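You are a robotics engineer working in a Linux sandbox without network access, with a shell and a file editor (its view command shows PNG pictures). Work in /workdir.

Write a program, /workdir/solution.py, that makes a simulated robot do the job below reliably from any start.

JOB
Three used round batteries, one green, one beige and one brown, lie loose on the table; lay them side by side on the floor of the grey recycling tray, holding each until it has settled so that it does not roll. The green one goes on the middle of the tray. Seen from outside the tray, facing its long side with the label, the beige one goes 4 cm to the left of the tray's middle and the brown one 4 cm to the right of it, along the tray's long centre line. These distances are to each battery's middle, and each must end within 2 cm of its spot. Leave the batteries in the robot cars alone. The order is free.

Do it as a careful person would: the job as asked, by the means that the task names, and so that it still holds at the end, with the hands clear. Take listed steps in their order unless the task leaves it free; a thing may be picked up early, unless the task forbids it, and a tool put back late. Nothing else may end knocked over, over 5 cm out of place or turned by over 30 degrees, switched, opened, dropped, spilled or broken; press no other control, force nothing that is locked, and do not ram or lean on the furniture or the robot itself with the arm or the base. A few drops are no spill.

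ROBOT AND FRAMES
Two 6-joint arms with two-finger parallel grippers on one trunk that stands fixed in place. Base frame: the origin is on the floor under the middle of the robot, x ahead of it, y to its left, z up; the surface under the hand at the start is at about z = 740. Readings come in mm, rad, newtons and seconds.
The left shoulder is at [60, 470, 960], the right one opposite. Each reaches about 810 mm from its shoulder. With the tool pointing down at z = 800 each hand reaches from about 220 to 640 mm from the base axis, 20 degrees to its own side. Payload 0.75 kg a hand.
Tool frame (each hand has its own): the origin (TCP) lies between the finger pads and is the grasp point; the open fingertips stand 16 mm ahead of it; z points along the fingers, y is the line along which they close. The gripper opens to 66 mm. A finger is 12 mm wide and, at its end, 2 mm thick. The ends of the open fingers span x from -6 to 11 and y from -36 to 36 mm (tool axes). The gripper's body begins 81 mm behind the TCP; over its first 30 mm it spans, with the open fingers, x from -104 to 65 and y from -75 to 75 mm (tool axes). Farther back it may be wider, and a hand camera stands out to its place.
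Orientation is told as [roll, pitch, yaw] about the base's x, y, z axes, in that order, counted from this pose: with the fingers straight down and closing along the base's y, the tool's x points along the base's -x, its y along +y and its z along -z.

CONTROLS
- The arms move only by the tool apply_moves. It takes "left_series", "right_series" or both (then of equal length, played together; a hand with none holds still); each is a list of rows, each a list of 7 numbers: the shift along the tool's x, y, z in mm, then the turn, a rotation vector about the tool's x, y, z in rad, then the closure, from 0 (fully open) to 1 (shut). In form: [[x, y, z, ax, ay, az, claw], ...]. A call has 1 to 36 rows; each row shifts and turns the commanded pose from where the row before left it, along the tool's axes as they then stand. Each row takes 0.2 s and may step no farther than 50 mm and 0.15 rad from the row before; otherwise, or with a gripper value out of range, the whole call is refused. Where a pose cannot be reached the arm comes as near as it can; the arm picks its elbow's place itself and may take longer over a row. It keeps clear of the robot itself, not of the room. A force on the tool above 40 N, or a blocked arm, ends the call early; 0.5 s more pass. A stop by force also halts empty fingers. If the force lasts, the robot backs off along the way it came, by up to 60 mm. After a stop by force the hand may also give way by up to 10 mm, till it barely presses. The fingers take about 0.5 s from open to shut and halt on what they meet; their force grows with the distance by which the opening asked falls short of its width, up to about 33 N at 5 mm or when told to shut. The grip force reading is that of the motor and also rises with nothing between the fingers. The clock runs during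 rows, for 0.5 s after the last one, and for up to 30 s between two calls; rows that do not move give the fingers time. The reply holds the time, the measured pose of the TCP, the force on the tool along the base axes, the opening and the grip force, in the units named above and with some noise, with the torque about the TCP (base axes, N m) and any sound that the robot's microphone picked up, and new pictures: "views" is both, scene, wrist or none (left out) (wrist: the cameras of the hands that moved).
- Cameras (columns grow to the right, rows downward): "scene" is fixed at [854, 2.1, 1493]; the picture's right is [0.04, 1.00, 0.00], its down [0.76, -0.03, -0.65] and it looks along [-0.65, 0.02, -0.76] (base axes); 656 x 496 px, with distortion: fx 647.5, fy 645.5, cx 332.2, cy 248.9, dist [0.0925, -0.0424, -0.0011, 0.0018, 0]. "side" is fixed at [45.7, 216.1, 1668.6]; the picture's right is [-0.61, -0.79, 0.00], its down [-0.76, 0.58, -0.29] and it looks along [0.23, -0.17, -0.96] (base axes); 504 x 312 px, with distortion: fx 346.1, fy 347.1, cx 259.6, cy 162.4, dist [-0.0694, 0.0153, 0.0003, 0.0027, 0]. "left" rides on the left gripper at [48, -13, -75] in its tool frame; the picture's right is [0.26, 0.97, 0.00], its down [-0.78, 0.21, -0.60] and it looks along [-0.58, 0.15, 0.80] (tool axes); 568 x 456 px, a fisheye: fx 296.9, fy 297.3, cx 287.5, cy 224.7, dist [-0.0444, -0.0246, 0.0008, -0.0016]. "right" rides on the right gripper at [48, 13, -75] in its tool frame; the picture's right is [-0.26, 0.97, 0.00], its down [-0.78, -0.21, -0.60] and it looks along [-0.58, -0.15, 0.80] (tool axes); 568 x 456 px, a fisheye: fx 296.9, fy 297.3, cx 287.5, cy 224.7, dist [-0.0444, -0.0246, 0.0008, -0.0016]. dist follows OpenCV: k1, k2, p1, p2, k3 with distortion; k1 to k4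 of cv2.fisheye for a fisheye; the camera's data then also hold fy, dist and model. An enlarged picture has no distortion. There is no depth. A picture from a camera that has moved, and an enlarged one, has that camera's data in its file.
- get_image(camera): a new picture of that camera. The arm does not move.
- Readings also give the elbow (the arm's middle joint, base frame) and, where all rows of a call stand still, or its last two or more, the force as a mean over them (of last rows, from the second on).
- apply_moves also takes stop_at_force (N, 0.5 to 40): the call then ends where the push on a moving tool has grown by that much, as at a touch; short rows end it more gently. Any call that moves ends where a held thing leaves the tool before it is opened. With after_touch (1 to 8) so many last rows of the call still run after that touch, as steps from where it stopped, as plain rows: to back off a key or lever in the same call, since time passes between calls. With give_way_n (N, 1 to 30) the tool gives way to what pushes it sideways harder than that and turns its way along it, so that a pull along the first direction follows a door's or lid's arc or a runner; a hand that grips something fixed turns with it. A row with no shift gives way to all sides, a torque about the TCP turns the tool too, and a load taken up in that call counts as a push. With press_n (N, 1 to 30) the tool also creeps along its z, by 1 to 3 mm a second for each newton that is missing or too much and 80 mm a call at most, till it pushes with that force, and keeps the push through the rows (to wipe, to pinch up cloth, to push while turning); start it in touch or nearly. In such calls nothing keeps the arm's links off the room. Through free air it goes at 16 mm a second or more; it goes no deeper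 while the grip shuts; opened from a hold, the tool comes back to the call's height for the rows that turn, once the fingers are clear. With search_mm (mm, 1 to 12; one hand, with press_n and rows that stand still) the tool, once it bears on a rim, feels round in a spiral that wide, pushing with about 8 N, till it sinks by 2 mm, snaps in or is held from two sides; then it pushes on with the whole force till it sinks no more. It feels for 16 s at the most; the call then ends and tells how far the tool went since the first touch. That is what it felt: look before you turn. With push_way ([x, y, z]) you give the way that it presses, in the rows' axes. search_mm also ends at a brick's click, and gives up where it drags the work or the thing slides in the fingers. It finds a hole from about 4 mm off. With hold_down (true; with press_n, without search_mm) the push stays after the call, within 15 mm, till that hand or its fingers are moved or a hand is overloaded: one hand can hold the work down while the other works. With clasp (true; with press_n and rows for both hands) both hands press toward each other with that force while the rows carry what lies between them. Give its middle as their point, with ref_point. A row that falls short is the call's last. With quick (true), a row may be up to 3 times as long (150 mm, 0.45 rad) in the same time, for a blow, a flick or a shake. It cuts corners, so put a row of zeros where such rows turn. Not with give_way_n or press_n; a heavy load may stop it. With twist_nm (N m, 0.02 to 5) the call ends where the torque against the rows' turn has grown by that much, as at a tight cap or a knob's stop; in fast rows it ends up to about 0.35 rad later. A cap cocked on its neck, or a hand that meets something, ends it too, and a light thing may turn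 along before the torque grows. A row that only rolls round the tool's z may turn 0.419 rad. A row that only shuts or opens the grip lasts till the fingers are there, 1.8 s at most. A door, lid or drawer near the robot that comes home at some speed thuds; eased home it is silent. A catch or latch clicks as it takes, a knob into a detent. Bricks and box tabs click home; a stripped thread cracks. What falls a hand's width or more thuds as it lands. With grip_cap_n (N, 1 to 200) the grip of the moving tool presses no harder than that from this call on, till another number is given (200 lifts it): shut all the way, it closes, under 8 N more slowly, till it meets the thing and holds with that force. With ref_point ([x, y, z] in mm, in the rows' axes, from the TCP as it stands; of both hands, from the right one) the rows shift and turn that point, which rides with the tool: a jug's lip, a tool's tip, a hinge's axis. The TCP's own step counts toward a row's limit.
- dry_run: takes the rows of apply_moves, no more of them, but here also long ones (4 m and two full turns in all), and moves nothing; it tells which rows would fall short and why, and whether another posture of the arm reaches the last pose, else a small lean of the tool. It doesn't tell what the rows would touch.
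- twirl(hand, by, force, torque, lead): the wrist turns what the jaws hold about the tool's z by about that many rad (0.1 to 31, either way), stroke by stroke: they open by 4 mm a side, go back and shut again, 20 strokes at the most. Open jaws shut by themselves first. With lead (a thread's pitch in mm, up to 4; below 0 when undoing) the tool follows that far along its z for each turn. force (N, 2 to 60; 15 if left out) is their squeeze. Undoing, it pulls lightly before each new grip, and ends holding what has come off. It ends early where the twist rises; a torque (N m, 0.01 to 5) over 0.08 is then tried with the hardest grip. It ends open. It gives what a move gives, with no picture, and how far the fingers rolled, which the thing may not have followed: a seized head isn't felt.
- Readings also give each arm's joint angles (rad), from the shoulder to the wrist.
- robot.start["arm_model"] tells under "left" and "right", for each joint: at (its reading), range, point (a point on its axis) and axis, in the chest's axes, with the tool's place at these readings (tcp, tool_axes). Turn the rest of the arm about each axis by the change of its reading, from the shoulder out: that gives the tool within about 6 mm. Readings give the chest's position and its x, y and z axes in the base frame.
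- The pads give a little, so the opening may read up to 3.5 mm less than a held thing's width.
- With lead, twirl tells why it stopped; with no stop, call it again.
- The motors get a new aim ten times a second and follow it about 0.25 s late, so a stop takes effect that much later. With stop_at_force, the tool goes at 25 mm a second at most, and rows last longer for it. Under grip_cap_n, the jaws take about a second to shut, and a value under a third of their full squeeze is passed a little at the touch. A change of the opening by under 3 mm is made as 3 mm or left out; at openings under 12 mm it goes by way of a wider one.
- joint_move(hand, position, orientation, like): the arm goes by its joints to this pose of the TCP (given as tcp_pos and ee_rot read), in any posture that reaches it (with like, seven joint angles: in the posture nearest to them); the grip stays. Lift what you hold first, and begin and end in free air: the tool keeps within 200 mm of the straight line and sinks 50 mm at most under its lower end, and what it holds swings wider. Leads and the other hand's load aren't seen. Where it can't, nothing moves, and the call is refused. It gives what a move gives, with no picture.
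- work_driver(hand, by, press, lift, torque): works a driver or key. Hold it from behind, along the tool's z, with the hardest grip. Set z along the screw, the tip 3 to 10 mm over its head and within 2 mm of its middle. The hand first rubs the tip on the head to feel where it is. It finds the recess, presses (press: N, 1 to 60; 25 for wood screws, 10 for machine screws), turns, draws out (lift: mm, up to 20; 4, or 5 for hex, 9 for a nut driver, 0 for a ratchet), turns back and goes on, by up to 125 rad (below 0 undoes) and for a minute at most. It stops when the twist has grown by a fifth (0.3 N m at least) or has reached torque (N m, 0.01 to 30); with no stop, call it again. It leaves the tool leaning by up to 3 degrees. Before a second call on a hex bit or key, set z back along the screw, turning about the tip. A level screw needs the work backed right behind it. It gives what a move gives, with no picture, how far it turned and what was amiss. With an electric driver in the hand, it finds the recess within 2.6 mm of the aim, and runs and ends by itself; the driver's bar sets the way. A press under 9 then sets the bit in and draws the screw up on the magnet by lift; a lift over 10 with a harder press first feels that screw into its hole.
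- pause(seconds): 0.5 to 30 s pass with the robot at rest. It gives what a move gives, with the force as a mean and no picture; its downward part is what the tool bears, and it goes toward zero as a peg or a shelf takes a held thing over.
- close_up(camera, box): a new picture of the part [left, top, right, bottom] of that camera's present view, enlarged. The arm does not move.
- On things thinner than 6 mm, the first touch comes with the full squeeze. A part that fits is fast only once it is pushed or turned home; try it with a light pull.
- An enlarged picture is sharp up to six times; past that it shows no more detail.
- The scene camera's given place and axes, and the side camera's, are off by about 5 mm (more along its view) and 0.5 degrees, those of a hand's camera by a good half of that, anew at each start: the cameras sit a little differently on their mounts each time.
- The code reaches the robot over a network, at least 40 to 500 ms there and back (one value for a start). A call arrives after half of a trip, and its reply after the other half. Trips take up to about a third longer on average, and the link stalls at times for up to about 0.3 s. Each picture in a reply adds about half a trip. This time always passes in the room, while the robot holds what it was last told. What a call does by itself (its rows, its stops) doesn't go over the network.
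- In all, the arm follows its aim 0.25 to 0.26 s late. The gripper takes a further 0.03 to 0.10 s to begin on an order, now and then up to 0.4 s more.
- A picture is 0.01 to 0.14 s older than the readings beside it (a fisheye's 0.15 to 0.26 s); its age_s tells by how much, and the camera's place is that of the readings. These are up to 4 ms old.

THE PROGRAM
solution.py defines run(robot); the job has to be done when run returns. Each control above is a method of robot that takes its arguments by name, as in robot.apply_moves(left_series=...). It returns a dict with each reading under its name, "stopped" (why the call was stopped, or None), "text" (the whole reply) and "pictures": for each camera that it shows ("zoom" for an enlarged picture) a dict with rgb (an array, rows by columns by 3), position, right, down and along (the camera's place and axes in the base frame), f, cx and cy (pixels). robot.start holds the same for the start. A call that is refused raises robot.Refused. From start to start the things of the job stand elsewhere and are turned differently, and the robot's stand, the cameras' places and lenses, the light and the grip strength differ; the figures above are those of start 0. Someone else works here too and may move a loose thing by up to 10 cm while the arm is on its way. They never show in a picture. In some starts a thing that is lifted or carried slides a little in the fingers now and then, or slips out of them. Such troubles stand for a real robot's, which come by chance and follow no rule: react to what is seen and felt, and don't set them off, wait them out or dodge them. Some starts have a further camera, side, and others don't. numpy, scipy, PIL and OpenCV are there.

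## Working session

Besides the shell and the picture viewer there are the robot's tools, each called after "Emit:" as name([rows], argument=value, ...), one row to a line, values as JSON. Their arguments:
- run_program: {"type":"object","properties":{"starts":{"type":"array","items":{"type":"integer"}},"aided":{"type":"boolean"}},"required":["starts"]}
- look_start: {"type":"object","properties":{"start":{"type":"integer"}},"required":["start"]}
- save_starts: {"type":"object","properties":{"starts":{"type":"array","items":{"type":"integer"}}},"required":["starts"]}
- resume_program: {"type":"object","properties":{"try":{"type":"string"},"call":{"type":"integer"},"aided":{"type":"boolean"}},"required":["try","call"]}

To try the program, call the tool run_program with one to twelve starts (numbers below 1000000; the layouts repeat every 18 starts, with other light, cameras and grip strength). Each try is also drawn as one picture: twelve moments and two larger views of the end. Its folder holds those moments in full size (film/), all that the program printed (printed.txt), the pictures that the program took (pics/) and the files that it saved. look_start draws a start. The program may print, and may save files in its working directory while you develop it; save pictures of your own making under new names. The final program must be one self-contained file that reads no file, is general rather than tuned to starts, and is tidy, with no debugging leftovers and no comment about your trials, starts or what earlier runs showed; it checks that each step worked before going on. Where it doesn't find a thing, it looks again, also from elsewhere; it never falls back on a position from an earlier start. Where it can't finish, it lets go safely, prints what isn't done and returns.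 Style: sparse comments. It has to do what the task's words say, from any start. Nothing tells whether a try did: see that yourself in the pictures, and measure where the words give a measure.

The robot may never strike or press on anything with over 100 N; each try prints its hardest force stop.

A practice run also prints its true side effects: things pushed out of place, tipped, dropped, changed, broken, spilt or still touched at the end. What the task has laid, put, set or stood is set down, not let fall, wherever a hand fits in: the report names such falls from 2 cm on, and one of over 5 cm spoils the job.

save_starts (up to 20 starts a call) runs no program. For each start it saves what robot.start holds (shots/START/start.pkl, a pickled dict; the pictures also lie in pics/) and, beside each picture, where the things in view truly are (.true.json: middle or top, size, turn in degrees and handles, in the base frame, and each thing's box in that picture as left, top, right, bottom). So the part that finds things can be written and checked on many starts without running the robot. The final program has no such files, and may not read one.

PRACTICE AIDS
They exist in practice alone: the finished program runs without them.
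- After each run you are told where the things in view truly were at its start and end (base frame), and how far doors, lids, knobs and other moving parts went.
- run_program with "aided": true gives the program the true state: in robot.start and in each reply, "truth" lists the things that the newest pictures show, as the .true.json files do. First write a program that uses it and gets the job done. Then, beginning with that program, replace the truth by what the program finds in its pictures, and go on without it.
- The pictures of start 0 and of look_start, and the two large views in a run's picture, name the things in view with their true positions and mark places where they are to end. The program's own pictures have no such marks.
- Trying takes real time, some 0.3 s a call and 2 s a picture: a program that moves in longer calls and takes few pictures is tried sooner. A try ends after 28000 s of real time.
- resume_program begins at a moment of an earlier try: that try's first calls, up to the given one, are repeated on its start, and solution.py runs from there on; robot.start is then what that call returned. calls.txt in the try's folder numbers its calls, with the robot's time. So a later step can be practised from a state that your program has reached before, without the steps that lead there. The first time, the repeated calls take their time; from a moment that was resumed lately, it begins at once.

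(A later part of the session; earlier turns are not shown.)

View /workdir/runs/032_start312/film.png

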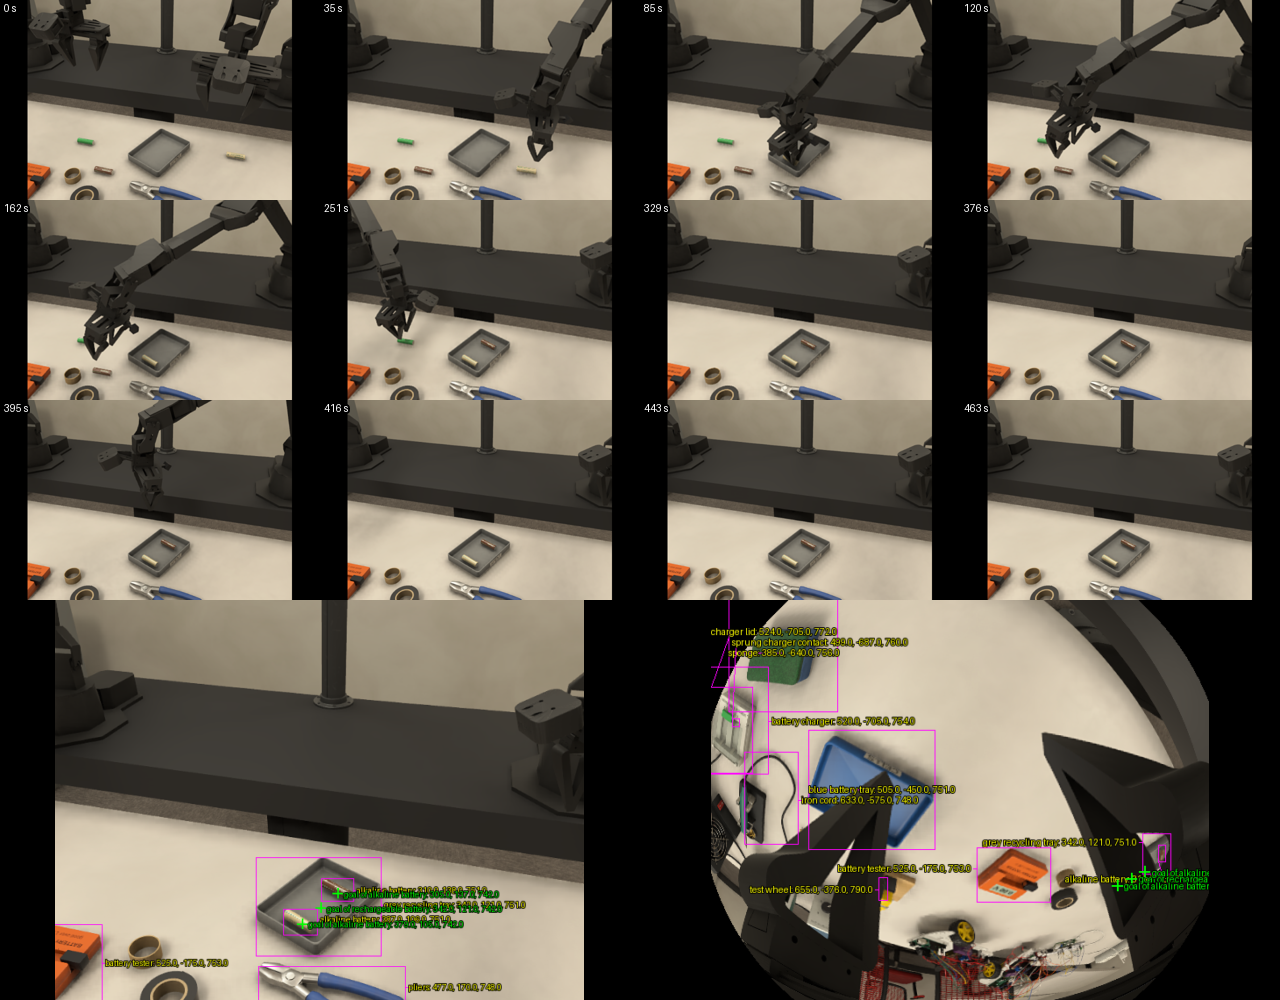

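```bash
cd /workdir && ls runs/032_start312 runs/032_start312/film && ls runs/032_start312/pics | wc -l && cat runs/032_start312/printed.txt && head -c 1500 runs/032_start312/calls.txt; wc runs/032_start312/calls.txt; ls src; wc -l src/*
```

```text
runs/032_start312:
calls.txt
film
film.png
pics
printed.txt
solution.py

runs/032_start312/film:
00_0s.png
01_35s.png
02_85s.png
03_120s.png
04_162s.png
05_251s.png
06_329s.png
07_376s.png
08_395s.png
09_416s.png
10_443s.png
11_463s.png
230
Setback: the left arm was stopped: stopped in row 7 (left hand): the held thing left the tool; the commanded pose is now the measured one
Setback: the right arm was stopped: stopped in row 10 (right hand): the held thing left the tool; the commanded pose is now the measured one
Setback: the left arm was stopped: stopped in row 8 (left hand): the held thing left the tool; the commanded pose is now the measured one
Not done: the green battery.
The brown battery lies on its spot.
The beige battery lies on its spot.
1 3.4 s joint_move
2 7.1 s apply_moves
3 7.9 s joint_move
4 11.5 s apply_moves
5 11.7 s get_image
6 12.0 s get_image
7 17.6 s dry_run
8 20.2 s apply_moves
9 20.4 s get_image
10 21.8 s pause
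11 21.9 s get_image
12 24.4 s apply_moves
13 24.5 s get_image
14 25.9 s pause
15 26.0 s get_image
16 28.3 s apply_moves
17 29.5 s apply_moves
18 29.6 s get_image
19 31.1 s pause
20 31.2 s get_image
21 33.6 s apply_moves
22 33.7 s get_image
23 35.3 s pause
24 35.4 s get_image
25 37.8 s apply_moves
26 37.9 s get_image
27 39.4 s pause
28 39.5 s get_image
29 40.9 s apply_moves
30 41.0 s get_image
31 42.5 s pause
32 42.6 s get_image
33 44.9 s apply_moves
34 46.2 s apply_moves
35 47.4 s apply_moves
36 48.6 s apply_moves
37 49.8 s apply_moves
38 51.0 s apply_moves
39 52.3 s apply_moves
40 53.5 s apply_moves
41 54.7 s apply_moves
42 55.9 s apply_moves
43 57.1 s apply_moves
44 58.3 s apply_moves
45 59.5 s apply_moves
46 60.8 s apply_moves
47 62.0 s apply_moves
48 63.3 s apply_moves
49 63.4 s get_image
50 65.6 s apply_moves
51 68.2 s apply_moves
52 71.1 s apply_moves
53 71.2 s get_image
54 74.6 s apply_moves
55 74.7 s get_image
56 79.1 s apply_moves
57 80.3 s apply_moves
58 81.5 s apply_moves
59 82.8 s apply_moves
60 84.0 s apply_moves
61 85.2 s apply_moves
62 86.5 s apply_moves
63 87.7 s apply_moves
64 89.3 s pause
65 90.5 s apply_moves
66 91.7 s apply_moves
67 93.1 s apply_moves
68 95.5 s apply_moves
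69 96.9 s apply_moves
70 99.3 s apply_moves
71 101.4 s apply_moves
72 102.8 s apply_moves
73 102.9 326 1304 7272 runs/032_start312/calls.txt
debug.py
exp1.py
exp2.py
exp3.py
exp4.py
head.py
job.py
motion.py
motion_old.py
stage.py
vision.py
   52 src/debug.py
   65 src/exp1.py
   22 src/exp2.py
   17 src/exp3.py
   24 src/exp4.py
   48 src/head.py
  423 src/job.py
  247 src/motion.py
  174 src/motion_old.py
   32 src/stage.py
  312 src/vision.py
 1416 total
```

```bash
cd /workdir && cat src/head.py src/motion.py
```

```text
"""Lay the green, beige and brown batteries side by side in the grey recycling tray."""
import copy
import functools
import itertools
import re
from collections import defaultdict, namedtuple

import cv2
import numpy as np
from numpy.linalg import norm
from scipy.ndimage import map_coordinates, shift
from scipy.spatial.transform import Rotation

UP = np.array([0.0, 0.0, 1.0])
TABLE = 740.0
WORK_AREA = (150, 700), (-600, 600)
TRAY_LENGTH, TRAY_WIDTH, TRAY_HEIGHT = 150.0, 110.0, 22.0
CELL_LENGTH, CELL_RADIUS = 50.0, 7.0
CELL_HEIGHT = TABLE + CELL_RADIUS + 2  # between lying on the table and on the tray's floor
SPOTS = {"green": 0.0, "brown": 40.0, "beige": -40.0}  # to the right, seen facing the label
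NAMES = ("tray", *SPOTS)
TOLERANCE = 12.0
EASY = 6.0  # the cost above which other ways to move a battery are weighed

GRASP_AHEAD = 9.0
FULL_OPENING = 66.0
FRICTION = 4.5  # the least push that is read while a hand sinks through free air
REACH = 592.0  # shoulder to wrist
TRUNK = 181.0  # x of the beam that carries the arms
PITCHES = np.radians(np.arange(-30, 31, 3))
ROLLS = np.radians(np.arange(-21, 22, 3))
HIGH, HOVER, CARRY, LOW, NEAR = 125.0, 75.0, 55.0, 30.0, 15.0

Thing = namedtuple("Thing", "place heading score error misfit clutter",
                   defaults=(1.0, (0.0, 0.0, 0.0), 0.0, np.zeros((0, 3))))
Plan = namedtuple("Plan", "cost arm name grip pitch pick put relay")
Grip = namedtuple("Grip", "cost skew shift opening")

# By skew against the battery: cost, shift along and across it, and opening.
# A grip askew or by the ends only serves to fetch a battery from a tight place.
GRIPS = {
    0.0: [(0, 0, 0, 34), (0.7, 0, 0, 27)] + [(2, along, across, 28) for along in (-12, 0, 12) for across in (-3, 3)],
    np.pi / 2: [(6 + abs(across) / 8, 0, across, 63) for across in (0, -4, 4)],
    **{np.pi / 2 + skew: [(9, 0, across, 66) for across in (-2, 2)] for skew in (-0.25, 0.25)},
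    **{skew: [(10, 0, 0, 34 + 22 * abs(skew))] for skew in (-0.9, -0.45, 0.45, 0.9)},
}


# ---------------------------------------------------------------- arms

def unit(angle):
    return np.array([np.cos(angle), np.sin(angle), 0.0])


def level(vector):
    return unit(np.arctan2(vector[1], vector[0]))


def wrap(angle, period=2 * np.pi):
    return (angle + period / 2) % period - period / 2


def turn(vector):
    return cv2.Rodrigues(np.asarray(vector, float))[0]


def turn_vector(matrix):
    return Rotation.from_matrix(matrix).as_rotvec()


def hand_axes(heading, pitch=0.0, roll=0.0):
    """Tool axes for a battery along `heading`, tipped about the closing line and about the battery."""
    return turn(UP * heading) @ turn([roll, 0, 0]) @ turn([0, pitch, 0]) @ np.diag([-1.0, 1, -1])


def split_axes(axes):
    """The lean (a level rotation vector) and the heading that make up these tool axes."""
    way = np.cross(-UP, axes[:, 2])
    lean = way * np.arctan2(norm(way), -axes[2, 2]) / max(norm(way), 1e-9)
    ahead = turn(-lean) @ -axes[:, 0]
    return lean, np.arctan2(ahead[1], ahead[0])


class Setback(Exception):
    """A step did not work out; the job looks again and carries on."""


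class Arm:
    """One arm. Its poses are those of the grasp point, where a held battery's middle lies."""

    JOINTS = [0, 1, 3, 4, 5, 6]

    def __init__(self, robot, side):
        self.robot, self.side = robot, side
        self.sign = 1 if side == "left" else -1
        model = robot.start["arm_model"][side]
        chest = np.array(robot.start["chest position"], float)
        self.zero, points, pins = (np.array(model[key], float)[self.JOINTS] for key in ("at", "point", "axis"))
        self.points, self.pins = chest + points, pins / norm(pins, axis=1, keepdims=True)
        self.tool = Rotation.from_matrix(np.array(model["tool_axes"]).T).as_matrix()
        self.tip = chest + model["tcp"] + GRASP_AHEAD * self.tool[:, 2]
        self.shoulder = self.points[1]
        self.forearm = norm(self.tip - self.points[4])
        self.read(robot.start)
        self.command = self.aim = (self.place, self.axes)
        self.opening = FULL_OPENING
        self.sag = 0.0
        self.in_step = False

    def read(self, reply):
        self.axes = Rotation.from_euler("xyz", reply[self.side + "_ee_rot"]).as_matrix() @ hand_axes(0)
        self.place = reply[self.side + "_tcp_pos"] + GRASP_AHEAD * self.axes[:, 2]
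        self.gap = reply[self.side + "_finger_gap"]
        self.push = reply.get(self.side + "_mean force", reply[self.side + "_force"])[2]
        self.joints = np.array(reply[self.side + "_joint angles"])[self.JOINTS]
        short = max(map(float, re.findall(r"short by ([\d.]+) mm", reply["text"])), default=0)
        if reply["stopped"] or short > 2:
            self.command = self.aim = (self.place, self.axes)
            self.in_step = False
            raise Setback(f"the {self.side} arm was stopped: {reply['stopped'] or 'it fell short'}")
        if short:
            self.in_step = False

    def forward(self, joints):
        spin, offset, points, pins = np.eye(3), np.zeros(3), [], []
        for point, pin, angle in zip(self.points, self.pins, joints - self.zero):
            points.append(spin @ point + offset)
            pins.append(spin @ pin)
            step = turn(pins[-1] * angle)
            spin, offset = step @ spin, step @ (offset - points[-1]) + points[-1]
        place = spin @ self.tip + offset
        return place, spin @ self.tool, np.vstack([np.cross(pins, place - points).T, np.transpose(pins)])

    def inverse(self, place, axes, joints):
        for _ in range(60):
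            at, at_axes, jacobian = self.forward(joints)
            miss = np.r_[place - at, turn_vector(axes @ at_axes.T)]
            if norm(miss[:3]) < 0.02 and norm(miss[3:]) < 1e-4:
                return joints
            step = np.linalg.lstsq(jacobian, miss, rcond=None)[0]
            joints = joints + step * min(1, 0.3 / abs(step).max())
        raise Setback(f"a pose is out of the {self.side} arm's reach")

    def dead_band(self, place):
        """How far each joint's command has to lead it, against friction and weight, to turn it down and up."""
        lever = norm((place - self.shoulder)[:2])
        return np.array([[-2.5, -0.083 * lever, -17, -2.5, -4, -4], [2.5, -2, 1, 2.5, 5, 4]]) / 1000

    def bearing(self, place):
        return np.arctan2(*(place - self.shoulder)[1::-1])

    def stretch(self, place, axes):
        return norm(place - self.forearm * axes[:, 2] - self.shoulder)

    def wrist_turn(self, place, axes):
        return wrap(split_axes(axes)[1] - self.bearing(place))

    def strains(self, place, heading, margin=0.0):
        """The cost of holding a battery that lies here, for each pitch, way round and roll."""
        pitch, yaw, roll = np.meshgrid(PITCHES, [heading, heading + np.pi], ROLLS, indexing="ij")
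        ahead, aside = -np.sin(pitch), np.sin(roll) * np.cos(pitch)
        pointing = np.stack([ahead * np.cos(yaw) - aside * np.sin(yaw), ahead * np.sin(yaw) + aside * np.cos(yaw),
                             -np.cos(roll) * np.cos(pitch)], axis=-1)
        reach = REACH - norm(place - self.forearm * pointing - self.shoulder, axis=-1)
        lean, along, across = -pointing[..., 0], abs(np.cos(yaw) * np.cos(pitch)), abs(np.sin(yaw) * np.cos(roll))
        fingers, body = 50 * lean - 19 * along - 55 * across, 140 * lean - 62 - 11 * across
        trunk = place[0] + np.minimum(fingers, body) - TRUNK
        wrist = abs(wrap(yaw - self.bearing(place)))
        cost = ((roll / 0.11) ** 2 + (pitch / 0.28) ** 2 + (wrist / 2.2) ** 4
                + (np.maximum(47 - reach, 0) / 18) ** 2 + (np.maximum(20 - trunk, 0) / 12) ** 2)
        return np.where((np.minimum(reach, trunk) >= margin) & (wrist < 2.7), cost, np.inf)

    def holds(self, thing, margin=0.0, stay=False):
        """For each pitch, the least cost of holding a battery that lies so, and the heading and roll for it."""
        costs = self.strains(thing.place, thing.heading, margin)
        if stay:
            costs[:, int(unit(thing.heading) @ self.aim[1][:, 0] < 0)] += 3
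        flips, rolls = np.divmod(costs.reshape(len(PITCHES), -1).argmin(axis=1), len(ROLLS))
        return costs.min(axis=(1, 2)), thing.heading + np.pi * flips, ROLLS[rolls]

    def within_reach(self, place, axes):
        return place - max(self.stretch(place, axes) - REACH, 0) * unit(self.bearing(place)), axes

    def above(self, place, axes, height):
        """A pose over a place: first straight up, then back along the fingers."""
        return self.within_reach(place + (min(height, LOW) + self.sag) * UP - max(height - LOW, 0) * axes[:, 2], axes)

    def line(self, start, end, shares):
        """Poses along a straight line, turning the way that the wrist allows."""
        leans = [split_axes(axes)[0] for _, axes in (start, end)]
        headings = [self.bearing(place) + self.wrist_turn(place, axes) for place, axes in (start, end)]
        return [(start[0] + s * (end[0] - start[0]),
                 turn(leans[0] + s * (leans[1] - leans[0])) @ hand_axes(headings[0] + s * (headings[1] - headings[0])))
                for s in shares]

    def rows(self, poses, longest=48.0, widest=0.145):
        rows, (place, axes) = [], self.command
        tcp = place - GRASP_AHEAD * axes[:, 2]
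        for place, new_axes in poses:
            new_tcp = place - GRASP_AHEAD * new_axes[:, 2]
            slide, spin = axes.T @ (new_tcp - tcp), turn_vector(axes.T @ new_axes)
            parts = int(max(norm(slide) / longest, norm(spin) / widest)) + 1
            for part in range(parts):
                step = np.r_[turn(-spin * part / parts) @ slide / parts, spin / parts, 1 - self.opening / FULL_OPENING]
                rows.append(step.tolist())
            tcp, axes = new_tcp, new_axes
        return rows

    def can_follow(self, poses):
        path = [pose for leg in zip([self.command] + poses, poses) for pose in self.line(*leg, (0.33, 0.67, 1))]
        reply = self.robot.dry_run(**{self.side + "_series": self.rows(path, np.inf, np.inf)})
        return "short" not in reply["text"]

    def play(self, poses):
        rows = self.rows(poses)
        for first in range(0, len(rows), 36):
            self.read(self.robot.apply_moves(**{self.side + "_series": rows[first:first + 36]}))
        self.command = poses[-1]

    def synchronise(self):
        """Rows are steps from the commanded pose, which is unknown at the start and after a stop."""
        pose = (self.place, self.axes)
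        self.read(self.robot.joint_move(
            hand=self.side, position=(self.place - GRASP_AHEAD * self.axes[:, 2]).tolist(),
            orientation=Rotation.from_matrix(self.axes @ hand_axes(0)).as_euler("xyz").tolist(),
            like=np.insert(self.joints, 2, 0).tolist()))
        self.command = self.aim = pose
        self.in_step = True

    def move(self, place, axes=None, step=30.0, start=None):
        """Go straight to a pose, leading each joint through its dead band."""
        end = (np.array(place, float), self.aim[1] if axes is None else axes)
        start = start or (self.place, self.axes)
        swing = abs(self.wrist_turn(*end) + self.bearing(end[0]) - self.wrist_turn(*start) - self.bearing(start[0]))
        count = int(max(norm(end[0] - start[0]) / step, swing / 0.12, norm(turn_vector(end[1] @ start[1].T)) / 0.1)) + 1
        shares = np.arange(1, count + 1) / count
        if count > 2:
            shares = np.r_[0.4 / count, shares[:-1], 1 - 0.3 / count, 1]
        joints = self.inverse(*start, self.joints)
        lead = self.inverse(*self.command, joints) - joints
        poses = []
        for pose in self.line(start, end, shares):
            ahead = self.inverse(*pose, joints)
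            lead = np.clip(lead + 12 * (ahead - joints), *self.dead_band(pose[0]))
            joints = ahead
            poses.append(self.forward(joints + lead)[:2])
        self.play(poses + poses[-1:] * 2)
        self.aim = end

    def rise(self, height):
        missing = CELL_HEIGHT + self.sag + height - self.place[2]
        if missing > 5:
            self.move(*self.above(self.place - self.sag * UP, self.aim[1], missing), step=12)

    def park(self):
        home = np.array([330.0, self.sign * 430, TABLE + 190])
        if norm(self.place - home) > 20:
            self.rise(HOVER)
            self.opening = FULL_OPENING
            self.move(home, hand_axes(-self.sign * 1.0), step=40)
        self.sag = 0.0

    def holding(self):
        return self.opening == 0 and self.gap > 4

    def grip(self, opening, wait=3, rise=0.0):
        self.opening = opening
        self.play([(self.command[0] + rise * UP, self.command[1])] * wait)

    def feel_down(self):
        """Sink in small steps till the hand stalls and the push grows past what the joints' friction explains."""
        pushes, stalls = [self.push], 0
        while stalls == 0 or (self.push < max(min(pushes[-4:]), FRICTION) + 3.5 and stalls < 7):
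            if self.aim[0][2] < CELL_HEIGHT - 30:
                raise Setback("the hand met no surface")
            height = self.place[2]
            self.move(self.aim[0] - 2 * UP, start=self.aim)
            stalls = stalls + 1 if height - self.place[2] < 1 else 0
            pushes += [self.push] * (stalls == 0)

    def ease_off(self):
        """Draw the shoulder up till the hand just stirs, so that moving fingers drag nothing along."""
        height, joints = self.place[2], self.inverse(self.place, self.axes, self.joints)
        lead = self.dead_band(self.place).mean(axis=0)
        for _ in range(16):
            self.play([self.forward(joints + lead)[:2]] * 3)
            if self.place[2] > height + 0.5:
                break
            lead[1] -= 0.003
        self.aim = (self.place, self.aim[1])

    def note_surface(self):
        """With the fingertips on a surface, learn how far the hand hangs below its reading."""
        tips = self.place[2] + 7 * self.axes[2, 2] - abs(self.axes[2, :2]) @ [6, self.gap / 2 + 3]
        self.sag = tips + CELL_RADIUS - CELL_HEIGHT
```

```bash
cd /workdir && cat src/job.py
```

```text
# ---------------------------------------------------------------- the job

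def spot(tray, name):
    return Thing(np.r_[(tray.place + SPOTS[name] * unit(tray.heading))[:2], CELL_HEIGHT], tray.heading + np.pi / 2)


def turned(thing, angle):
    return thing._replace(heading=thing.heading + angle)


def handle(cell, grip):
    return Thing(cell.place + grip.shift, cell.heading + grip.skew)


def plan_move(arm, name, cell, grip, goal, margin=0.0, stay=False):
    """Both ends share their pitch, so that the battery is level at either."""
    ends = arm.holds(handle(cell, grip), margin, stay), arm.holds(goal, margin)
    costs = ends[0][0] + ends[1][0] + grip.cost
    pitch = costs.argmin()
    pick, put = (hand_axes(headings[pitch], PITCHES[pitch], rolls[pitch]) for _, headings, rolls in ends)
    return Plan(costs[pitch], arm, name, grip, pitch, pick, put, None)


class Job:
    def __init__(self, robot):
        self.robot = robot
        self.arms = {side: Arm(robot, side) for side in ("left", "right")}
        self.cameras = [camera for camera in robot.start["pictures"] if camera not in self.arms]
        self.known = {}
        self.stale = {name: [] for name in NAMES}
        self.settled, self.laid = set(), set()
        self.label_read = False
        self.origin = None
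        self.misses = []
        self.searches = self.balks = 0
        self.overview = []

    # -------- looking

    def look(self, camera):
        return View(self.robot.get_image(camera=camera)["pictures"][camera], self.arms.get(camera))

    def forget(self, name):
        self.known.pop(name, None)
        self.laid.discard(name)
        if name == "tray":
            self.laid.clear()
            self.label_read = False

    def take_in(self, views, names):
        """Take over new sightings of things that are unknown or no longer where they were."""
        for name in names:
            old = self.known.get(name)
            seen = [thing for view in views for thing in ([view.tray(old)] if name == "tray" else view.cells[name])]
            seen = [thing for thing in seen if thing and (not old or agree(old, thing, 150, np.pi))]
            if old and any(agree(old, thing) for thing in seen):
                continue
            seen = [thing for thing in seen if not any(agree(thing, stale) for stale in self.stale[name])]
            if seen:
                self.forget(name)
                self.known[name] = max(seen, key=lambda thing: thing.score)
                self.stale[name].append(self.known[name])

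    def survey(self):
        self.overview = [self.look(camera) for camera in self.cameras]
        self.take_in(self.overview, NAMES)

    def search(self):
        """Sweep the table with the hands' cameras till something that is missing turns up."""
        missing = [name for name in NAMES if name not in self.known]
        for distance, angle in ((470, 0.95), (450, 0.4), (300, 0.7), (330, 0.0)):
            for arm in self.arms.values():
                way = -arm.sign * angle
                arm.move(arm.shoulder * [1, 1, 0] + distance * unit(way) + (TABLE + 160) * UP, hand_axes(way))
                self.take_in([self.look(camera) for camera in (arm.side, *self.cameras)], missing)
                arm.park()
                if any(name in self.known for name in missing):
                    return
        self.searches += 1
        for name in missing:
            self.stale[name].clear()

    def sight_tray(self, view):
        """Follow the tray in a close view."""
        tray = view.tray(self.known["tray"], anywhere=False)
        if tray:
            if not agree(tray, self.known["tray"]):
                self.forget("tray")
            self.known["tray"] = tray
        return tray

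    def label_poses(self):
        """Poses from which a hand's camera faces a long wall, the best for each wall first."""
        tray, options = self.known["tray"], {1: [], -1: []}
        for arm, side, pitch, skew in itertools.product(self.arms.values(), options, (0.3, 0.15, 0), (0, 0.35, -0.35)):
            out = tray.heading + side * np.pi / 2
            pose = tray.place + (90 - 75 * pitch) * unit(out) + 68 * UP, hand_axes(out + np.pi + skew, -pitch)
            if arm.stretch(*pose) < REACH - 10 and abs(arm.wrist_turn(*pose)) < 2.7:
                options[side].append((abs(skew) - 4 * pitch + arm.stretch(*pose) / 1000, arm, pose))
        ranked = [(cost + 2 * rank, arm, pose) for poses in options.values()
                  for rank, (cost, arm, pose) in enumerate(sorted(poses, key=lambda option: option[0]))]
        ranked.sort(key=lambda option: option[0])
        return itertools.islice(((arm, pose) for _, arm, pose in ranked if arm.can_follow([pose])), 4)

    def read_label(self):
        """Turn the tray's heading so that it points to the right for someone facing the label."""
        old = self.known["tray"]
        trays = [(view, view.tray(old)) for view in self.overview]
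        vote = sum(view.label_vote(tray) for view, tray in trays if tray and agree(tray, old))
        for arm, pose in self.label_poses() if abs(vote) < 0.8 else ():
            arm.move(*pose)
            view = self.look(arm.side)
            arm.park()
            tray = view.tray(old, anywhere=False)
            if tray and not agree(tray, old, 70, 0.6):
                self.known["tray"] = tray
                raise Setback("the tray is not where it was seen")
            vote += view.label_vote(tray) if tray else 0
            if abs(vote) >= 0.8:
                break
        if abs(vote) < 0.4:
            self.forget("tray")
            raise Setback("the tray's label could not be made out")
        self.known["tray"] = turned(old, np.pi * (vote < 0))
        self.label_read = True

    def glance(self, arm):
        """The batteries near the hand; over the tray, also note which of them are on their spots."""
        view, tray = self.look(arm.side), None
        if norm((arm.place - self.known["tray"].place)[:2]) < 110 and arm.place[2] > CELL_HEIGHT + LOW + 20:
            tray = self.sight_tray(view)
        found = (view.corrected(tray.error) if tray else view).cells
        cells = {name: max(seen, key=lambda cell: cell.score) for name, seen in found.items() if seen}
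        for name, cell in cells.items():
            if tray and self.label_read and norm(offset(tray, cell.place)) < 90:
                self.known[name] = cell
                self.laid.discard(name)
                if name in self.settled and agree(cell, spot(tray, name), TOLERANCE):
                    self.laid.add(name)
        return cells

    def watch(self, arm, name):
        """A battery as the hand's camera shows it once it lies still, or None."""
        last = self.glance(arm).get(name)
        for _ in range(8):
            self.robot.pause(seconds=0.6)
            cell = self.glance(arm).get(name)
            if not cell and not last:
                return None
            if cell and last and agree(cell, last, 1.2, 0.06):
                self.known[name] = cell
                return cell
            last = cell
        self.laid.discard(name)
        raise Setback(f"the {name} battery does not lie still")

    # -------- planning

    def blocked(self, name):
        goal = spot(self.known["tray"], name)
        others = [self.known[other] for other in SPOTS if other != name and other in self.known]
        return any((abs(offset(goal, cell.place + end * unit(cell.heading))) < [34, 22]).all()
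                   for cell in others for end in (-22, -11, 0, 11, 22))

    def finger_room(self, name, grip):
        """How far the space between the open fingers' backs keeps from the tray's walls and other things."""
        cell, tray, width = self.known[name], self.known["tray"], grip.opening + 12
        hand = handle(cell, grip)
        footprint = list(itertools.product((-7, 7), np.linspace(-width, width, 15) / 2, [0]))
        points = hand.place + footprint @ turn(UP * hand.heading).T

        def outside(thing, length, width, places=points):
            return (abs(offset(thing, places)) - [length / 2, width / 2]).max(axis=-1)

        if outside(tray, TRAY_LENGTH, TRAY_WIDTH, cell.place) < 0:
            rooms = [-outside(tray, TRAY_LENGTH - 6, TRAY_WIDTH - 6)]
        else:
            rooms = [outside(tray, TRAY_LENGTH + 10, TRAY_WIDTH + 10), outside(hand, 14, width, cell.clutter)]
        others = [self.known[other] for other in SPOTS if other != name and other in self.known]
        return np.concatenate(rooms + [outside(other, CELL_LENGTH, 2 * CELL_RADIUS) for other in others]).min()

    def grip_for(self, name, skew=0.0):
        """The grip with this skew that has most room and has failed least on the battery where it lies."""
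        cell, grips = self.known[name], []
        missed = [grip for where, grip in self.misses if grip.skew == skew and agree(where, cell, 20)]
        for cost, along, across, opening in GRIPS[skew]:
            grip = Grip(cost, skew, turn(UP * cell.heading) @ [along, across, 0], opening)
            cost += sum(10 if norm(grip.shift - other.shift) < 2.5 else 4 for other in missed)
            room = min(self.finger_room(name, grip), 20)
            grips.append(grip._replace(cost=cost + (max(5 - room, 0) / 2) ** 2 + (20 - room) / 20))
        return min(grips, key=lambda grip: grip.cost)

    def plan_relay(self, name, onward):
        """A move to free table; with `onward`, to where an arm can take the battery on to its spot."""
        cell, tray, pitch = self.known[name], self.known["tray"], 3
        points = grid(*WORK_AREA, TABLE, pitch)
        own = (abs(offset(cell, points)) < [38, 24]).all(axis=2)
        clear_of_tray = (abs(offset(tray, points)) > [TRAY_LENGTH / 2, TRAY_WIDTH / 2]).any(axis=2)
        free = [np.pad((view.bare(points, pitch) | own) & clear_of_tray, 1).astype(np.uint8) for view in self.overview]
        room = pitch * np.max([cv2.distanceTransform(mask, cv2.DIST_L2, 5)[1:-1, 1:-1] for mask in free], axis=0)
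        grips = {skew: self.grip_for(name, skew) for skew in GRIPS}
        sources = [(arm, skew, arm.holds(handle(cell, grip), 5)[0] + grip.cost)
                   for arm in self.arms.values() for skew, grip in grips.items()]
        goals = [(arm, arm.holds(spot(tray, name), 8)[0]) for arm in self.arms.values()]
        options = defaultdict(list)
        for index in 4 * np.argwhere(room[::4, ::4] > 32):
            place = np.r_[points[tuple(index)][:2], CELL_HEIGHT]
            if onward and max(norm(place - arm.shoulder) for arm in self.arms.values()) > REACH + 130:
                continue
            for heading in np.arange(6) * np.pi / 6:
                ends = index + np.outer([1, -1], unit(heading)[:2]) * CELL_LENGTH / 2 / pitch
                spare = min(room[tuple(index)] - 20, map_coordinates(room, ends.T, order=1).min() - CELL_RADIUS)
                if spare < 12:
                    continue
                here = {arm: arm.strains(place, heading, 10).min(axis=(1, 2)) for arm in self.arms.values()}
                cost = (max(36 - spare, 0) / 8) ** 2 + norm(place - cell.place) / 200 + 4
                cost += min((here[arm] + costs).min() for arm, costs in goals) if onward else 0
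                for arm, skew, costs in sources:
                    options[arm, skew].append((cost + (here[arm] + costs).min(), Thing(place, heading)))
        for (arm, skew), relays in options.items():
            cost, relay = min(relays, key=lambda option: option[0])
            yield plan_move(arm, name, cell, grips[skew], relay)._replace(cost=cost, relay=relay)

    def choose(self):
        """The easiest move that brings a battery nearer its spot, or None."""
        todo = [name for name in SPOTS if name in self.known and name not in self.laid]
        ready = [name for name in todo if not self.blocked(name)]
        plans = [plan_move(arm, name, self.known[name], self.grip_for(name), spot(self.known["tray"], name), 8)
                 for name in ready for arm in self.arms.values()]
        if min((plan.cost for plan in plans), default=np.inf) > EASY:
            inside = [name for name in todo if norm(offset(self.known["tray"], self.known[name].place)) < 80]
            plans += [plan for name in ready or inside for plan in self.plan_relay(name, bool(ready))]
        return next((plan for plan in sorted(plans, key=lambda plan: plan.cost) if self.feasible(plan)), None)

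    def feasible(self, plan):
        start, end = self.known[plan.name].place + plan.grip.shift, self.goal(plan).place
        path = [plan.arm.above(start, plan.pick, HOVER), (start - 8 * UP, plan.pick), (start + CARRY * UP, plan.pick),
                (end + CARRY * UP, plan.put), (end - 4 * UP, plan.put)]
        return np.isfinite(plan.cost) and plan.arm.can_follow(path)

    def goal(self, plan):
        return plan.relay or spot(self.known["tray"], plan.name)

    # -------- handling

    def line_up(self, plan):
        """Bring the open fingers over the battery by the hand's camera; None if it is already on its spot."""
        arm, name, height = plan.arm, plan.name, HOVER
        for _ in range(9):
            aim, grip = self.known[name], plan.grip
            arm.move(*arm.above(aim.place + grip.shift, plan.pick, height), step=30 if height > LOW else 15)
            cell = self.watch(arm, name)
            if name in self.laid:
                return None
            if not cell:
                if height == HIGH:
                    self.forget(name)
                    raise Setback(f"the {name} battery is not where it was seen")
                height = HOVER if height == LOW else HIGH
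                arm.rise(CARRY)
                arm.opening = FULL_OPENING
                continue
            if height > LOW:
                grip = self.grip_for(name, grip.skew)
            elif agree(cell, aim, 6, 0.08) and (abs(offset(cell, arm.place - grip.shift)) < [5, 2.5]).all():
                return plan
            cramped = grip.cost > plan.grip.cost + 5
            plan = plan_move(arm, name, cell, grip, self.goal(plan), stay=True)._replace(relay=plan.relay)
            if cramped or plan.cost >= (np.inf if agree(cell, aim) else EASY):
                raise Setback(f"the {name} battery needs another approach")
            if agree(cell, aim, 25, 0.3) and norm(turn_vector(plan.pick @ arm.axes.T)) < 0.4 and height < HIGH:
                height, arm.opening = LOW, grip.opening
            else:
                height = HOVER
                arm.rise(HOVER)
        raise Setback(f"the hand could not be lined up with the {name} battery")

    def straddle(self, arm, name, grip):
        """Bring the fingertips down on both sides of the battery."""
        cell = self.known[name]
        for _ in range(3):
            arm.move(*arm.above(cell.place + grip.shift, arm.aim[1], NEAR), step=8)
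            arm.feel_down()
            arm.ease_off()
            arm.note_surface()
            seen = self.glance(arm).get(name, cell)
            if arm.sag > 19 or not agree(seen, cell, 25, 0.25):
                break
            cell = self.known[name] = seen
            if (abs(offset(cell, arm.place)) < [max(13, 10 + norm(grip.shift)), 6.5]).all():
                return cell
            arm.move(arm.place + LOW * UP, step=8)
        raise Setback(f"the fingers did not come down on both sides of the {name} battery")

    def pick(self, plan):
        """Lift the battery, and tell how far its middle lies from the fingers along the tool's x."""
        arm, name, grip = plan.arm, plan.name, plan.grip
        self.misses.append((self.known[name], grip))
        cell = self.straddle(arm, name, grip)
        self.origin = name, cell, arm.place - arm.sag * UP, arm.aim[1]
        arm.grip(0, 5)
        for _ in range(3):
            if arm.gap > 2 * CELL_RADIUS + 2:
                arm.move(arm.place + 1.5 * UP)
        if not 2 * CELL_RADIUS - 4 < arm.gap < (CELL_LENGTH if grip.skew else 2 * CELL_RADIUS) + 2:
            arm.grip(grip.opening)
            raise Setback(f"the fingers did not close on the {name} battery")
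        self.misses.pop()
        self.settled.discard(name)
        del self.known[name]
        self.stale[name] = [other for view in self.overview for other in view.cells[name]
                            if not agree(other, cell, angle=np.pi)]
        inset = (cell.place - arm.place) @ level(arm.axes[:, 0])
        arm.move(arm.place + CARRY * UP, step=10)
        return inset

    def carry(self, plan, inset):
        """Bring the battery over its goal, following the tray by the hand's camera."""
        arm, height = plan.arm, CARRY
        for attempt in range(6):
            goal = self.goal(plan)
            costs, headings, rolls = arm.holds(goal, stay=attempt > 0)
            if not np.isfinite(costs[plan.pitch]):
                raise Setback(f"the {plan.name} battery's spot needs another grip")
            axes = hand_axes(headings[plan.pitch], PITCHES[plan.pitch], rolls[plan.pitch])
            aside = inset * level(axes[:, 0])
            arm.move(*arm.within_reach(goal.place - aside + (height + arm.sag) * UP, axes), step=24)
            if not arm.holding():
                raise Setback(f"the {plan.name} battery slipped out")
            if plan.relay:
                return goal.place - aside, axes
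            if not self.sight_tray(self.look(arm.side)):
                self.take_in([self.look(camera) for camera in self.cameras], ["tray"])
                height = min(height + 15, HOVER + 10)
            elif agree(self.goal(plan), goal, 6 + 2 * attempt, 0.06 + 0.03 * attempt):
                return self.goal(plan).place - aside, axes
        raise Setback("the tray could not be made out from above")

    def set_down(self, arm, place, axes, highest=np.inf):
        arm.move(*arm.above(place, axes, NEAR + 3), step=8)
        arm.feel_down()
        if arm.place[2] > CELL_HEIGHT + max(arm.sag, 0) + highest:
            self.balks += 1
            raise Setback("something is under the battery")
        self.robot.pause(seconds=1.0)
        arm.ease_off()
        # The fingers stay close on both sides till the battery has come to rest.
        width = arm.gap
        arm.grip(width + 6, 8)
        arm.grip(width + 13, 4, rise=10 * abs(axes[2, 1]))
        arm.move(arm.place - 20 * axes[:, 2], step=5)
        arm.rise(CARRY)
        arm.opening = FULL_OPENING

    def transfer(self, plan):
        plan = self.line_up(plan)
        if plan:
            place, axes = self.carry(plan, self.pick(plan))
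            self.set_down(plan.arm, place, axes, highest=14 + 8 * self.balks)
            self.settled.add(plan.name)
            self.known[plan.name] = self.goal(plan)
            plan.arm.move(*plan.arm.above(place, axes, HOVER + 15))
            self.watch(plan.arm, plan.name)

    def clear_hands(self):
        """Put back what a hand still holds and take both hands out of the way."""
        for arm in self.arms.values():
            if not arm.in_step:
                if "tray" in self.known and norm(arm.place - self.known["tray"].place) < 150:
                    self.laid.clear()
                if arm.place[2] < CELL_HEIGHT + LOW:
                    arm.play([(arm.place + LOW * share * UP, arm.axes) for share in (0.3, 0.6, 1, 1)])
                arm.synchronise()
            if arm.holding():
                name, cell, place, axes = self.origin
                arm.rise(CARRY)
                arm.move(place + (CARRY + arm.sag) * UP, axes, step=24)
                self.set_down(arm, place, axes)
                self.known[name] = cell
            arm.park()

    def advance(self):
        """One round of looking and acting. False when there is nothing more to do."""
        self.clear_hands()
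        self.survey()
        if len(self.laid) == len(SPOTS):
            return False
        if len(self.known) < len(NAMES) and self.searches < 2:
            self.search()
            return True
        if "tray" not in self.known:
            return False
        if not self.label_read:
            self.read_label()
        plan = self.choose()
        if plan:
            self.transfer(plan)
            return True
        out_of_reach = [name for name in SPOTS if name in self.known and name not in self.laid]
        for name in out_of_reach:
            self.forget(name)
        return bool(out_of_reach)


def run(robot):
    job = Job(robot)
    job.take_in([View(robot.start["pictures"][camera]) for camera in job.cameras], NAMES)
    for _ in range(30):
        try:
            if not job.advance():
                break
        except (Setback, robot.Refused) as setback:
            print(f"Setback: {setback}")
    for _ in range(2):
        try:
            job.clear_hands()
            break
        except (Setback, robot.Refused) as setback:
            print(f"Setback: {setback}")
    for name in SPOTS:
        print(f"The {name} battery lies on its spot." if name in job.laid else f"Not done: the {name} battery.")
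```

```bash
cd /workdir && sed -n 170,262p runs/032_start312/calls.txt | tr '\n' ';'; echo; ls runs/032_start312/pics | grep png | tr '\n' ' '; cat src/debug.py; cat build.sh
```

```text
170 247.3 s get_image;171 249.7 s apply_moves;172 249.8 s get_image;173 251.2 s pause;174 251.4 s get_image;175 252.8 s apply_moves;176 252.9 s get_image;177 254.3 s pause;178 254.4 s get_image;179 256.1 s apply_moves;180 257.3 s apply_moves;181 258.6 s apply_moves;182 259.8 s apply_moves;183 261.0 s apply_moves;184 262.3 s apply_moves;185 263.5 s apply_moves;186 264.7 s apply_moves;187 265.9 s apply_moves;188 267.1 s apply_moves;189 268.4 s apply_moves;190 268.5 s get_image;191 270.5 s apply_moves;192 273.4 s apply_moves;193 274.2 s joint_move;194 275.6 s apply_moves;195 278.9 s apply_moves;196 279.0 s get_image;197 279.1 s get_image;198 281.9 s dry_run;199 286.9 s apply_moves;200 287.0 s get_image;201 288.5 s pause;202 288.6 s get_image;203 290.9 s apply_moves;204 291.0 s get_image;205 292.4 s pause;206 292.5 s get_image;207 294.2 s apply_moves;208 295.4 s apply_moves;209 296.6 s apply_moves;210 297.8 s apply_moves;211 299.1 s apply_moves;212 300.3 s apply_moves;213 301.5 s apply_moves;214 302.8 s apply_moves;215 304.0 s apply_moves;216 305.2 s apply_moves;217 306.4 s apply_moves;218 307.6 s apply_moves;219 308.8 s apply_moves;220 310.0 s apply_moves;221 311.3 s apply_moves;222 312.5 s apply_moves;223 313.7 s apply_moves;224 314.9 s apply_moves;225 316.2 s apply_moves;226 316.3 s get_image;227 318.3 s apply_moves;228 320.9 s apply_moves;229 323.8 s apply_moves;230 324.6 s joint_move;231 326.0 s apply_moves;232 329.4 s apply_moves;233 329.6 s get_image;234 329.8 s get_image;235 336.0 s apply_moves;236 336.1 s get_image;237 336.3 s get_image;238 336.5 s get_image;239 340.1 s apply_moves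;240 343.9 s apply_moves;241 344.0 s get_image;242 344.2 s get_image;243 344.3 s get_image;244 347.9 s apply_moves;245 350.8 s apply_moves;246 350.9 s get_image;247 351.1 s get_image;248 351.3 s get_image;249 354.5 s apply_moves;250 357.3 s apply_moves;251 357.4 s get_image;252 357.6 s get_image;253 357.8 s get_image;254 360.8 s apply_moves;255 363.4 s apply_moves;256 363.5 s get_image;257 363.8 s get_image;258 363.9 s get_image;259 366.6 s apply_moves;260 369.3 s apply_moves;261 369.4 s get_image;262 369.6 s get_image;
000_left.png 000_right.png 000_scene.png 000_side.png 006_scene.png 007_side.png 011_left.png 013_left.png 016_left.png 018_left.png 022_left.png 024_left.png 026_left.png 029_left.png 031_left.png 033_left.png 036_left.png 038_left.png 058_left.png 064_left.png 066_left.png 089_left.png 091_left.png 094_scene.png 095_side.png 099_left.png 101_left.png 103_left.png 105_left.png 120_left.png 128_scene.png 129_side.png 132_left.png 135_left.png 137_left.png 139_left.png 159_left.png 164_left.png 166_left.png 189_left.png 191_left.png 193_scene.png 194_side.png 197_right.png 199_right.png 201_right.png 204_right.png 206_right.png 208_right.png 221_right.png 228_scene.png 229_side.png 232_left.png 234_left.png 236_left.png 238_left.png 260_left.png 268_scene.png 269_side.png 271_left.png 272_scene.png 273_side.png 276_right.png 277_scene.png 278_side.png 281_left.png 282_scene.png 283_side.png 286_right.png 287_scene.png 288_side.png 291_left.png 292_scene.png 293_side.png 296_right.png 297_scene.png 298_side.png 301_left.png 302_scene.png 303_side.png 306_right.png 307_scene.png 308_side.png 310_scene.png 311_side.png 313_left.png 314_scene.png 315_side.png 318_right.png 319_scene.png 320_side.png 323_left.png 324_scene.png 325_side.png 328_right.png 329_scene.png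 330_side.png 333_left.png 334_scene.png 335_side.png 338_right.png 339_scene.png 340_side.png 343_left.png 344_scene.png 345_side.png 348_right.png 349_scene.png 350_side.png 352_scene.png 353_side.png 356_left.png 358_left.png 360_scene.png 361_side.png 

import pickle as _pk, types as _ty
np.set_printoptions(precision=1, suppress=True, linewidth=200)
_LOG = []; _S = {'t': 0, 'truth': None}
_F = open('debug.txt', 'w'); _print = print
def _p(*a): _print(f"[{_S['t']:.0f}]", *a, file=_F, flush=True)
def print(*a): _print(*a); _p('PRINT', *a)
def _th(t): return None if t is None else f"{t.place[:2]} {np.degrees(t.heading):.0f}d s{t.score:.2f}"
def _wrap(cls, name, before=None, after=None):
    f = getattr(cls, name)
    def g(self, *a, **k):
        if before: before(self, *a, **k)
        r = f(self, *a, **k)
        if after: after(self, r, *a, **k)
        return r
    setattr(cls, name, g)
def _read(self, reply):
    _S['t'] = reply.get('t', 0)
    [_p('  TEXT', l) for l in reply['text'].split('\n') if any(w in l for w in ('short', 'sound', 'heard', 'thud', 'left the', 'stopped'))]
    _S.setdefault('tr', []).append('%.1f/%.0f' % (reply[self.side + '_tcp_pos'][2] % 100, reply.get(self.side + '_mean force', reply[self.side + '_force'])[2]))
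_wrap(Arm, 'read', _read)
def _look(self, camera):
    r = self.robot.get_image(camera=camera); a = self.arms.get(camera); _S['truth'] = r.get('truth')
    _LOG.append((f"{_S['t']:.0f}", camera, r['pictures'][camera], r.get('truth'), {s: (a.place, a.axes, a.gap, a.sag) for s, a in self.arms.items()}))
    return View(r['pictures'][camera], a)
Job.look = _look
_wrap(Job, 'survey', None, lambda s, r: _p('survey', {n: _th(t) for n, t in s.known.items()}, s.laid))
_wrap(Job, 'search', lambda s: _p('SEARCH'))
_wrap(Job, 'forget', lambda s, n: n in s.known and _p('FORGET', n, _th(s.known[n])))
_wrap(View, 'label_vote', None, lambda s, r, t: _p('vote', s.arm and s.arm.side, f'{r:.2f}', np.round([s.wall(t, 1), s.wall(t, -1)], 2).tolist(), _th(t)))
def _ang(R): return np.degrees(split_axes(R)[0][:2]), round(np.degrees(split_axes(R)[1]))
_wrap(Job, 'choose', None, lambda s, r: _p('PLAN', r and (r.name, r.arm.side, round(float(r.cost), 1), round(np.degrees(PITCHES[r.pitch])), *_ang(r.pick), *_ang(r.put), _th(r.relay), round(r.grip.skew, 2), r.grip.shift[:2], r.grip.opening, round(float(r.grip.cost), 1))))
_wrap(Job, 'pick', lambda s, p: _p('  GRIP', round(p.grip.skew, 2), p.grip.shift[:2], p.grip.opening, round(float(p.grip.cost), 1), 'room %.1f' % s.finger_room(p.name, p.grip)))
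_wrap(Arm, 'can_follow', None, lambda s, r, p: r or _p('CANNOT', s.side, [q[0] for q in p]))
_wrap(Job, 'sight_tray', None, lambda s, r, v: _p(f'  #{len(_LOG)-1} tray', _th(r), r and np.r_[np.degrees(r.error[:2]), r.error[2]]))
def _gl(s, r, arm):
    _p(f'  #{len(_LOG)-1} at', arm.place, 'err', arm.place - arm.aim[0], f'gap {arm.gap:.0f} sag {arm.sag:.1f}', {n: _th(t) + f' off{offset(t, arm.place)}' for n, t in r.items() if norm(t.place - arm.place) < 140}, s.laid or '')
_wrap(Job, 'glance', None, _gl)
_wrap(Arm, 'feel_down', lambda s: _S.update(tr=_S['tr'][-1:]), lambda s, r: _p('  touch', s.place, f'gap {s.gap:.1f}', len(_S['tr']), ' '.join(_S['tr'][-5:])))
_wrap(Arm, 'ease_off', lambda s: _S.update(tr=[]), lambda s, r: _p('  eased', s.place, len(_S['tr']), ' '.join(_S['tr'][-3:])))
_wrap(Arm, 'grip', None, lambda s, r, o, *a, **k: o == 0 and _p('  shut', s.place, f'gap {s.gap:.1f}'))
_run = run
def run(robot):
    if 'arm_model' not in robot.start or 'scene' not in robot.start['pictures']:
        base = _pk.load(open('/workdir/shots/10/start.pkl', 'rb')); r = robot.pause(seconds=0.5)
        robot.start.update({k: v for k, v in r.items() if k != 'pictures'}); robot.start['arm_model'] = base['arm_model']; robot.start.setdefault('chest position', base['chest position'])
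        robot.start['pictures'] = {c: robot.get_image(camera=c)['pictures'][c] for c in base['pictures']}
    try: _run(robot)
    finally:
        for e in _LOG: e[2]['rgb'] = cv2.imencode('.png', e[2]['rgb'])[1]
        _pk.dump(_LOG, open('log.pkl', 'wb'))
cd /workdir; { cat src/head.py src/motion.py; printf '\n\n'; cat src/vision.py src/job.py; [ "$1" = final ] || cat src/debug.py; } > solution.py; python -m pyflakes solution.py 2>/dev/null; python -c "import ast;ast.parse(open('solution.py').read())"
```

```bash
cd /workdir && python -c "
from PIL import Image, ImageDraw
d='runs/032_start312/pics/'
n=['193_scene','221_right','228_scene','229_side','238_left','260_left','268_scene','269_side','271_left']
W,H=560,430
im=Image.new('RGB',(3*W,3*H))
for i,k in enumerate(n):
    p=Image.open(d+k+'.png').convert('RGB').resize((W,H)); ImageDraw.Draw(p).text((5,5),k,fill=(255,255,0)); im.paste(p,((i%3)*W,(i//3)*H))
im.save('/tmp/m312.png')"; cat runs/032_start312/pics/260_left.json; cat runs/032_start312/pics/221_right.json
```

```text
{"position": [316.6, -14.9, 812.0], "right": [0.9441, 0.3269, -0.0418], "down": [0.2226, -0.5391, 0.8124], "along": [0.243, -0.7763, -0.5817], "f": 296.9, "cx": 287.5, "cy": 224.7, "fy": 297.3, "dist": [-0.0444, -0.0246, 0.0008, -0.0016], "model": "fisheye", "age_s": 0.25}{"position": [347.0, -147.6, 831.1], "right": [-0.9908, 0.1351, 0.0064], "down": [0.1129, 0.7997, 0.5897], "along": [0.0746, 0.585, -0.8076], "f": 296.9, "cx": 287.5, "cy": 224.7, "fy": 297.3, "dist": [-0.0444, -0.0246, 0.0008, -0.0016], "model": "fisheye", "age_s": 0.176}
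```

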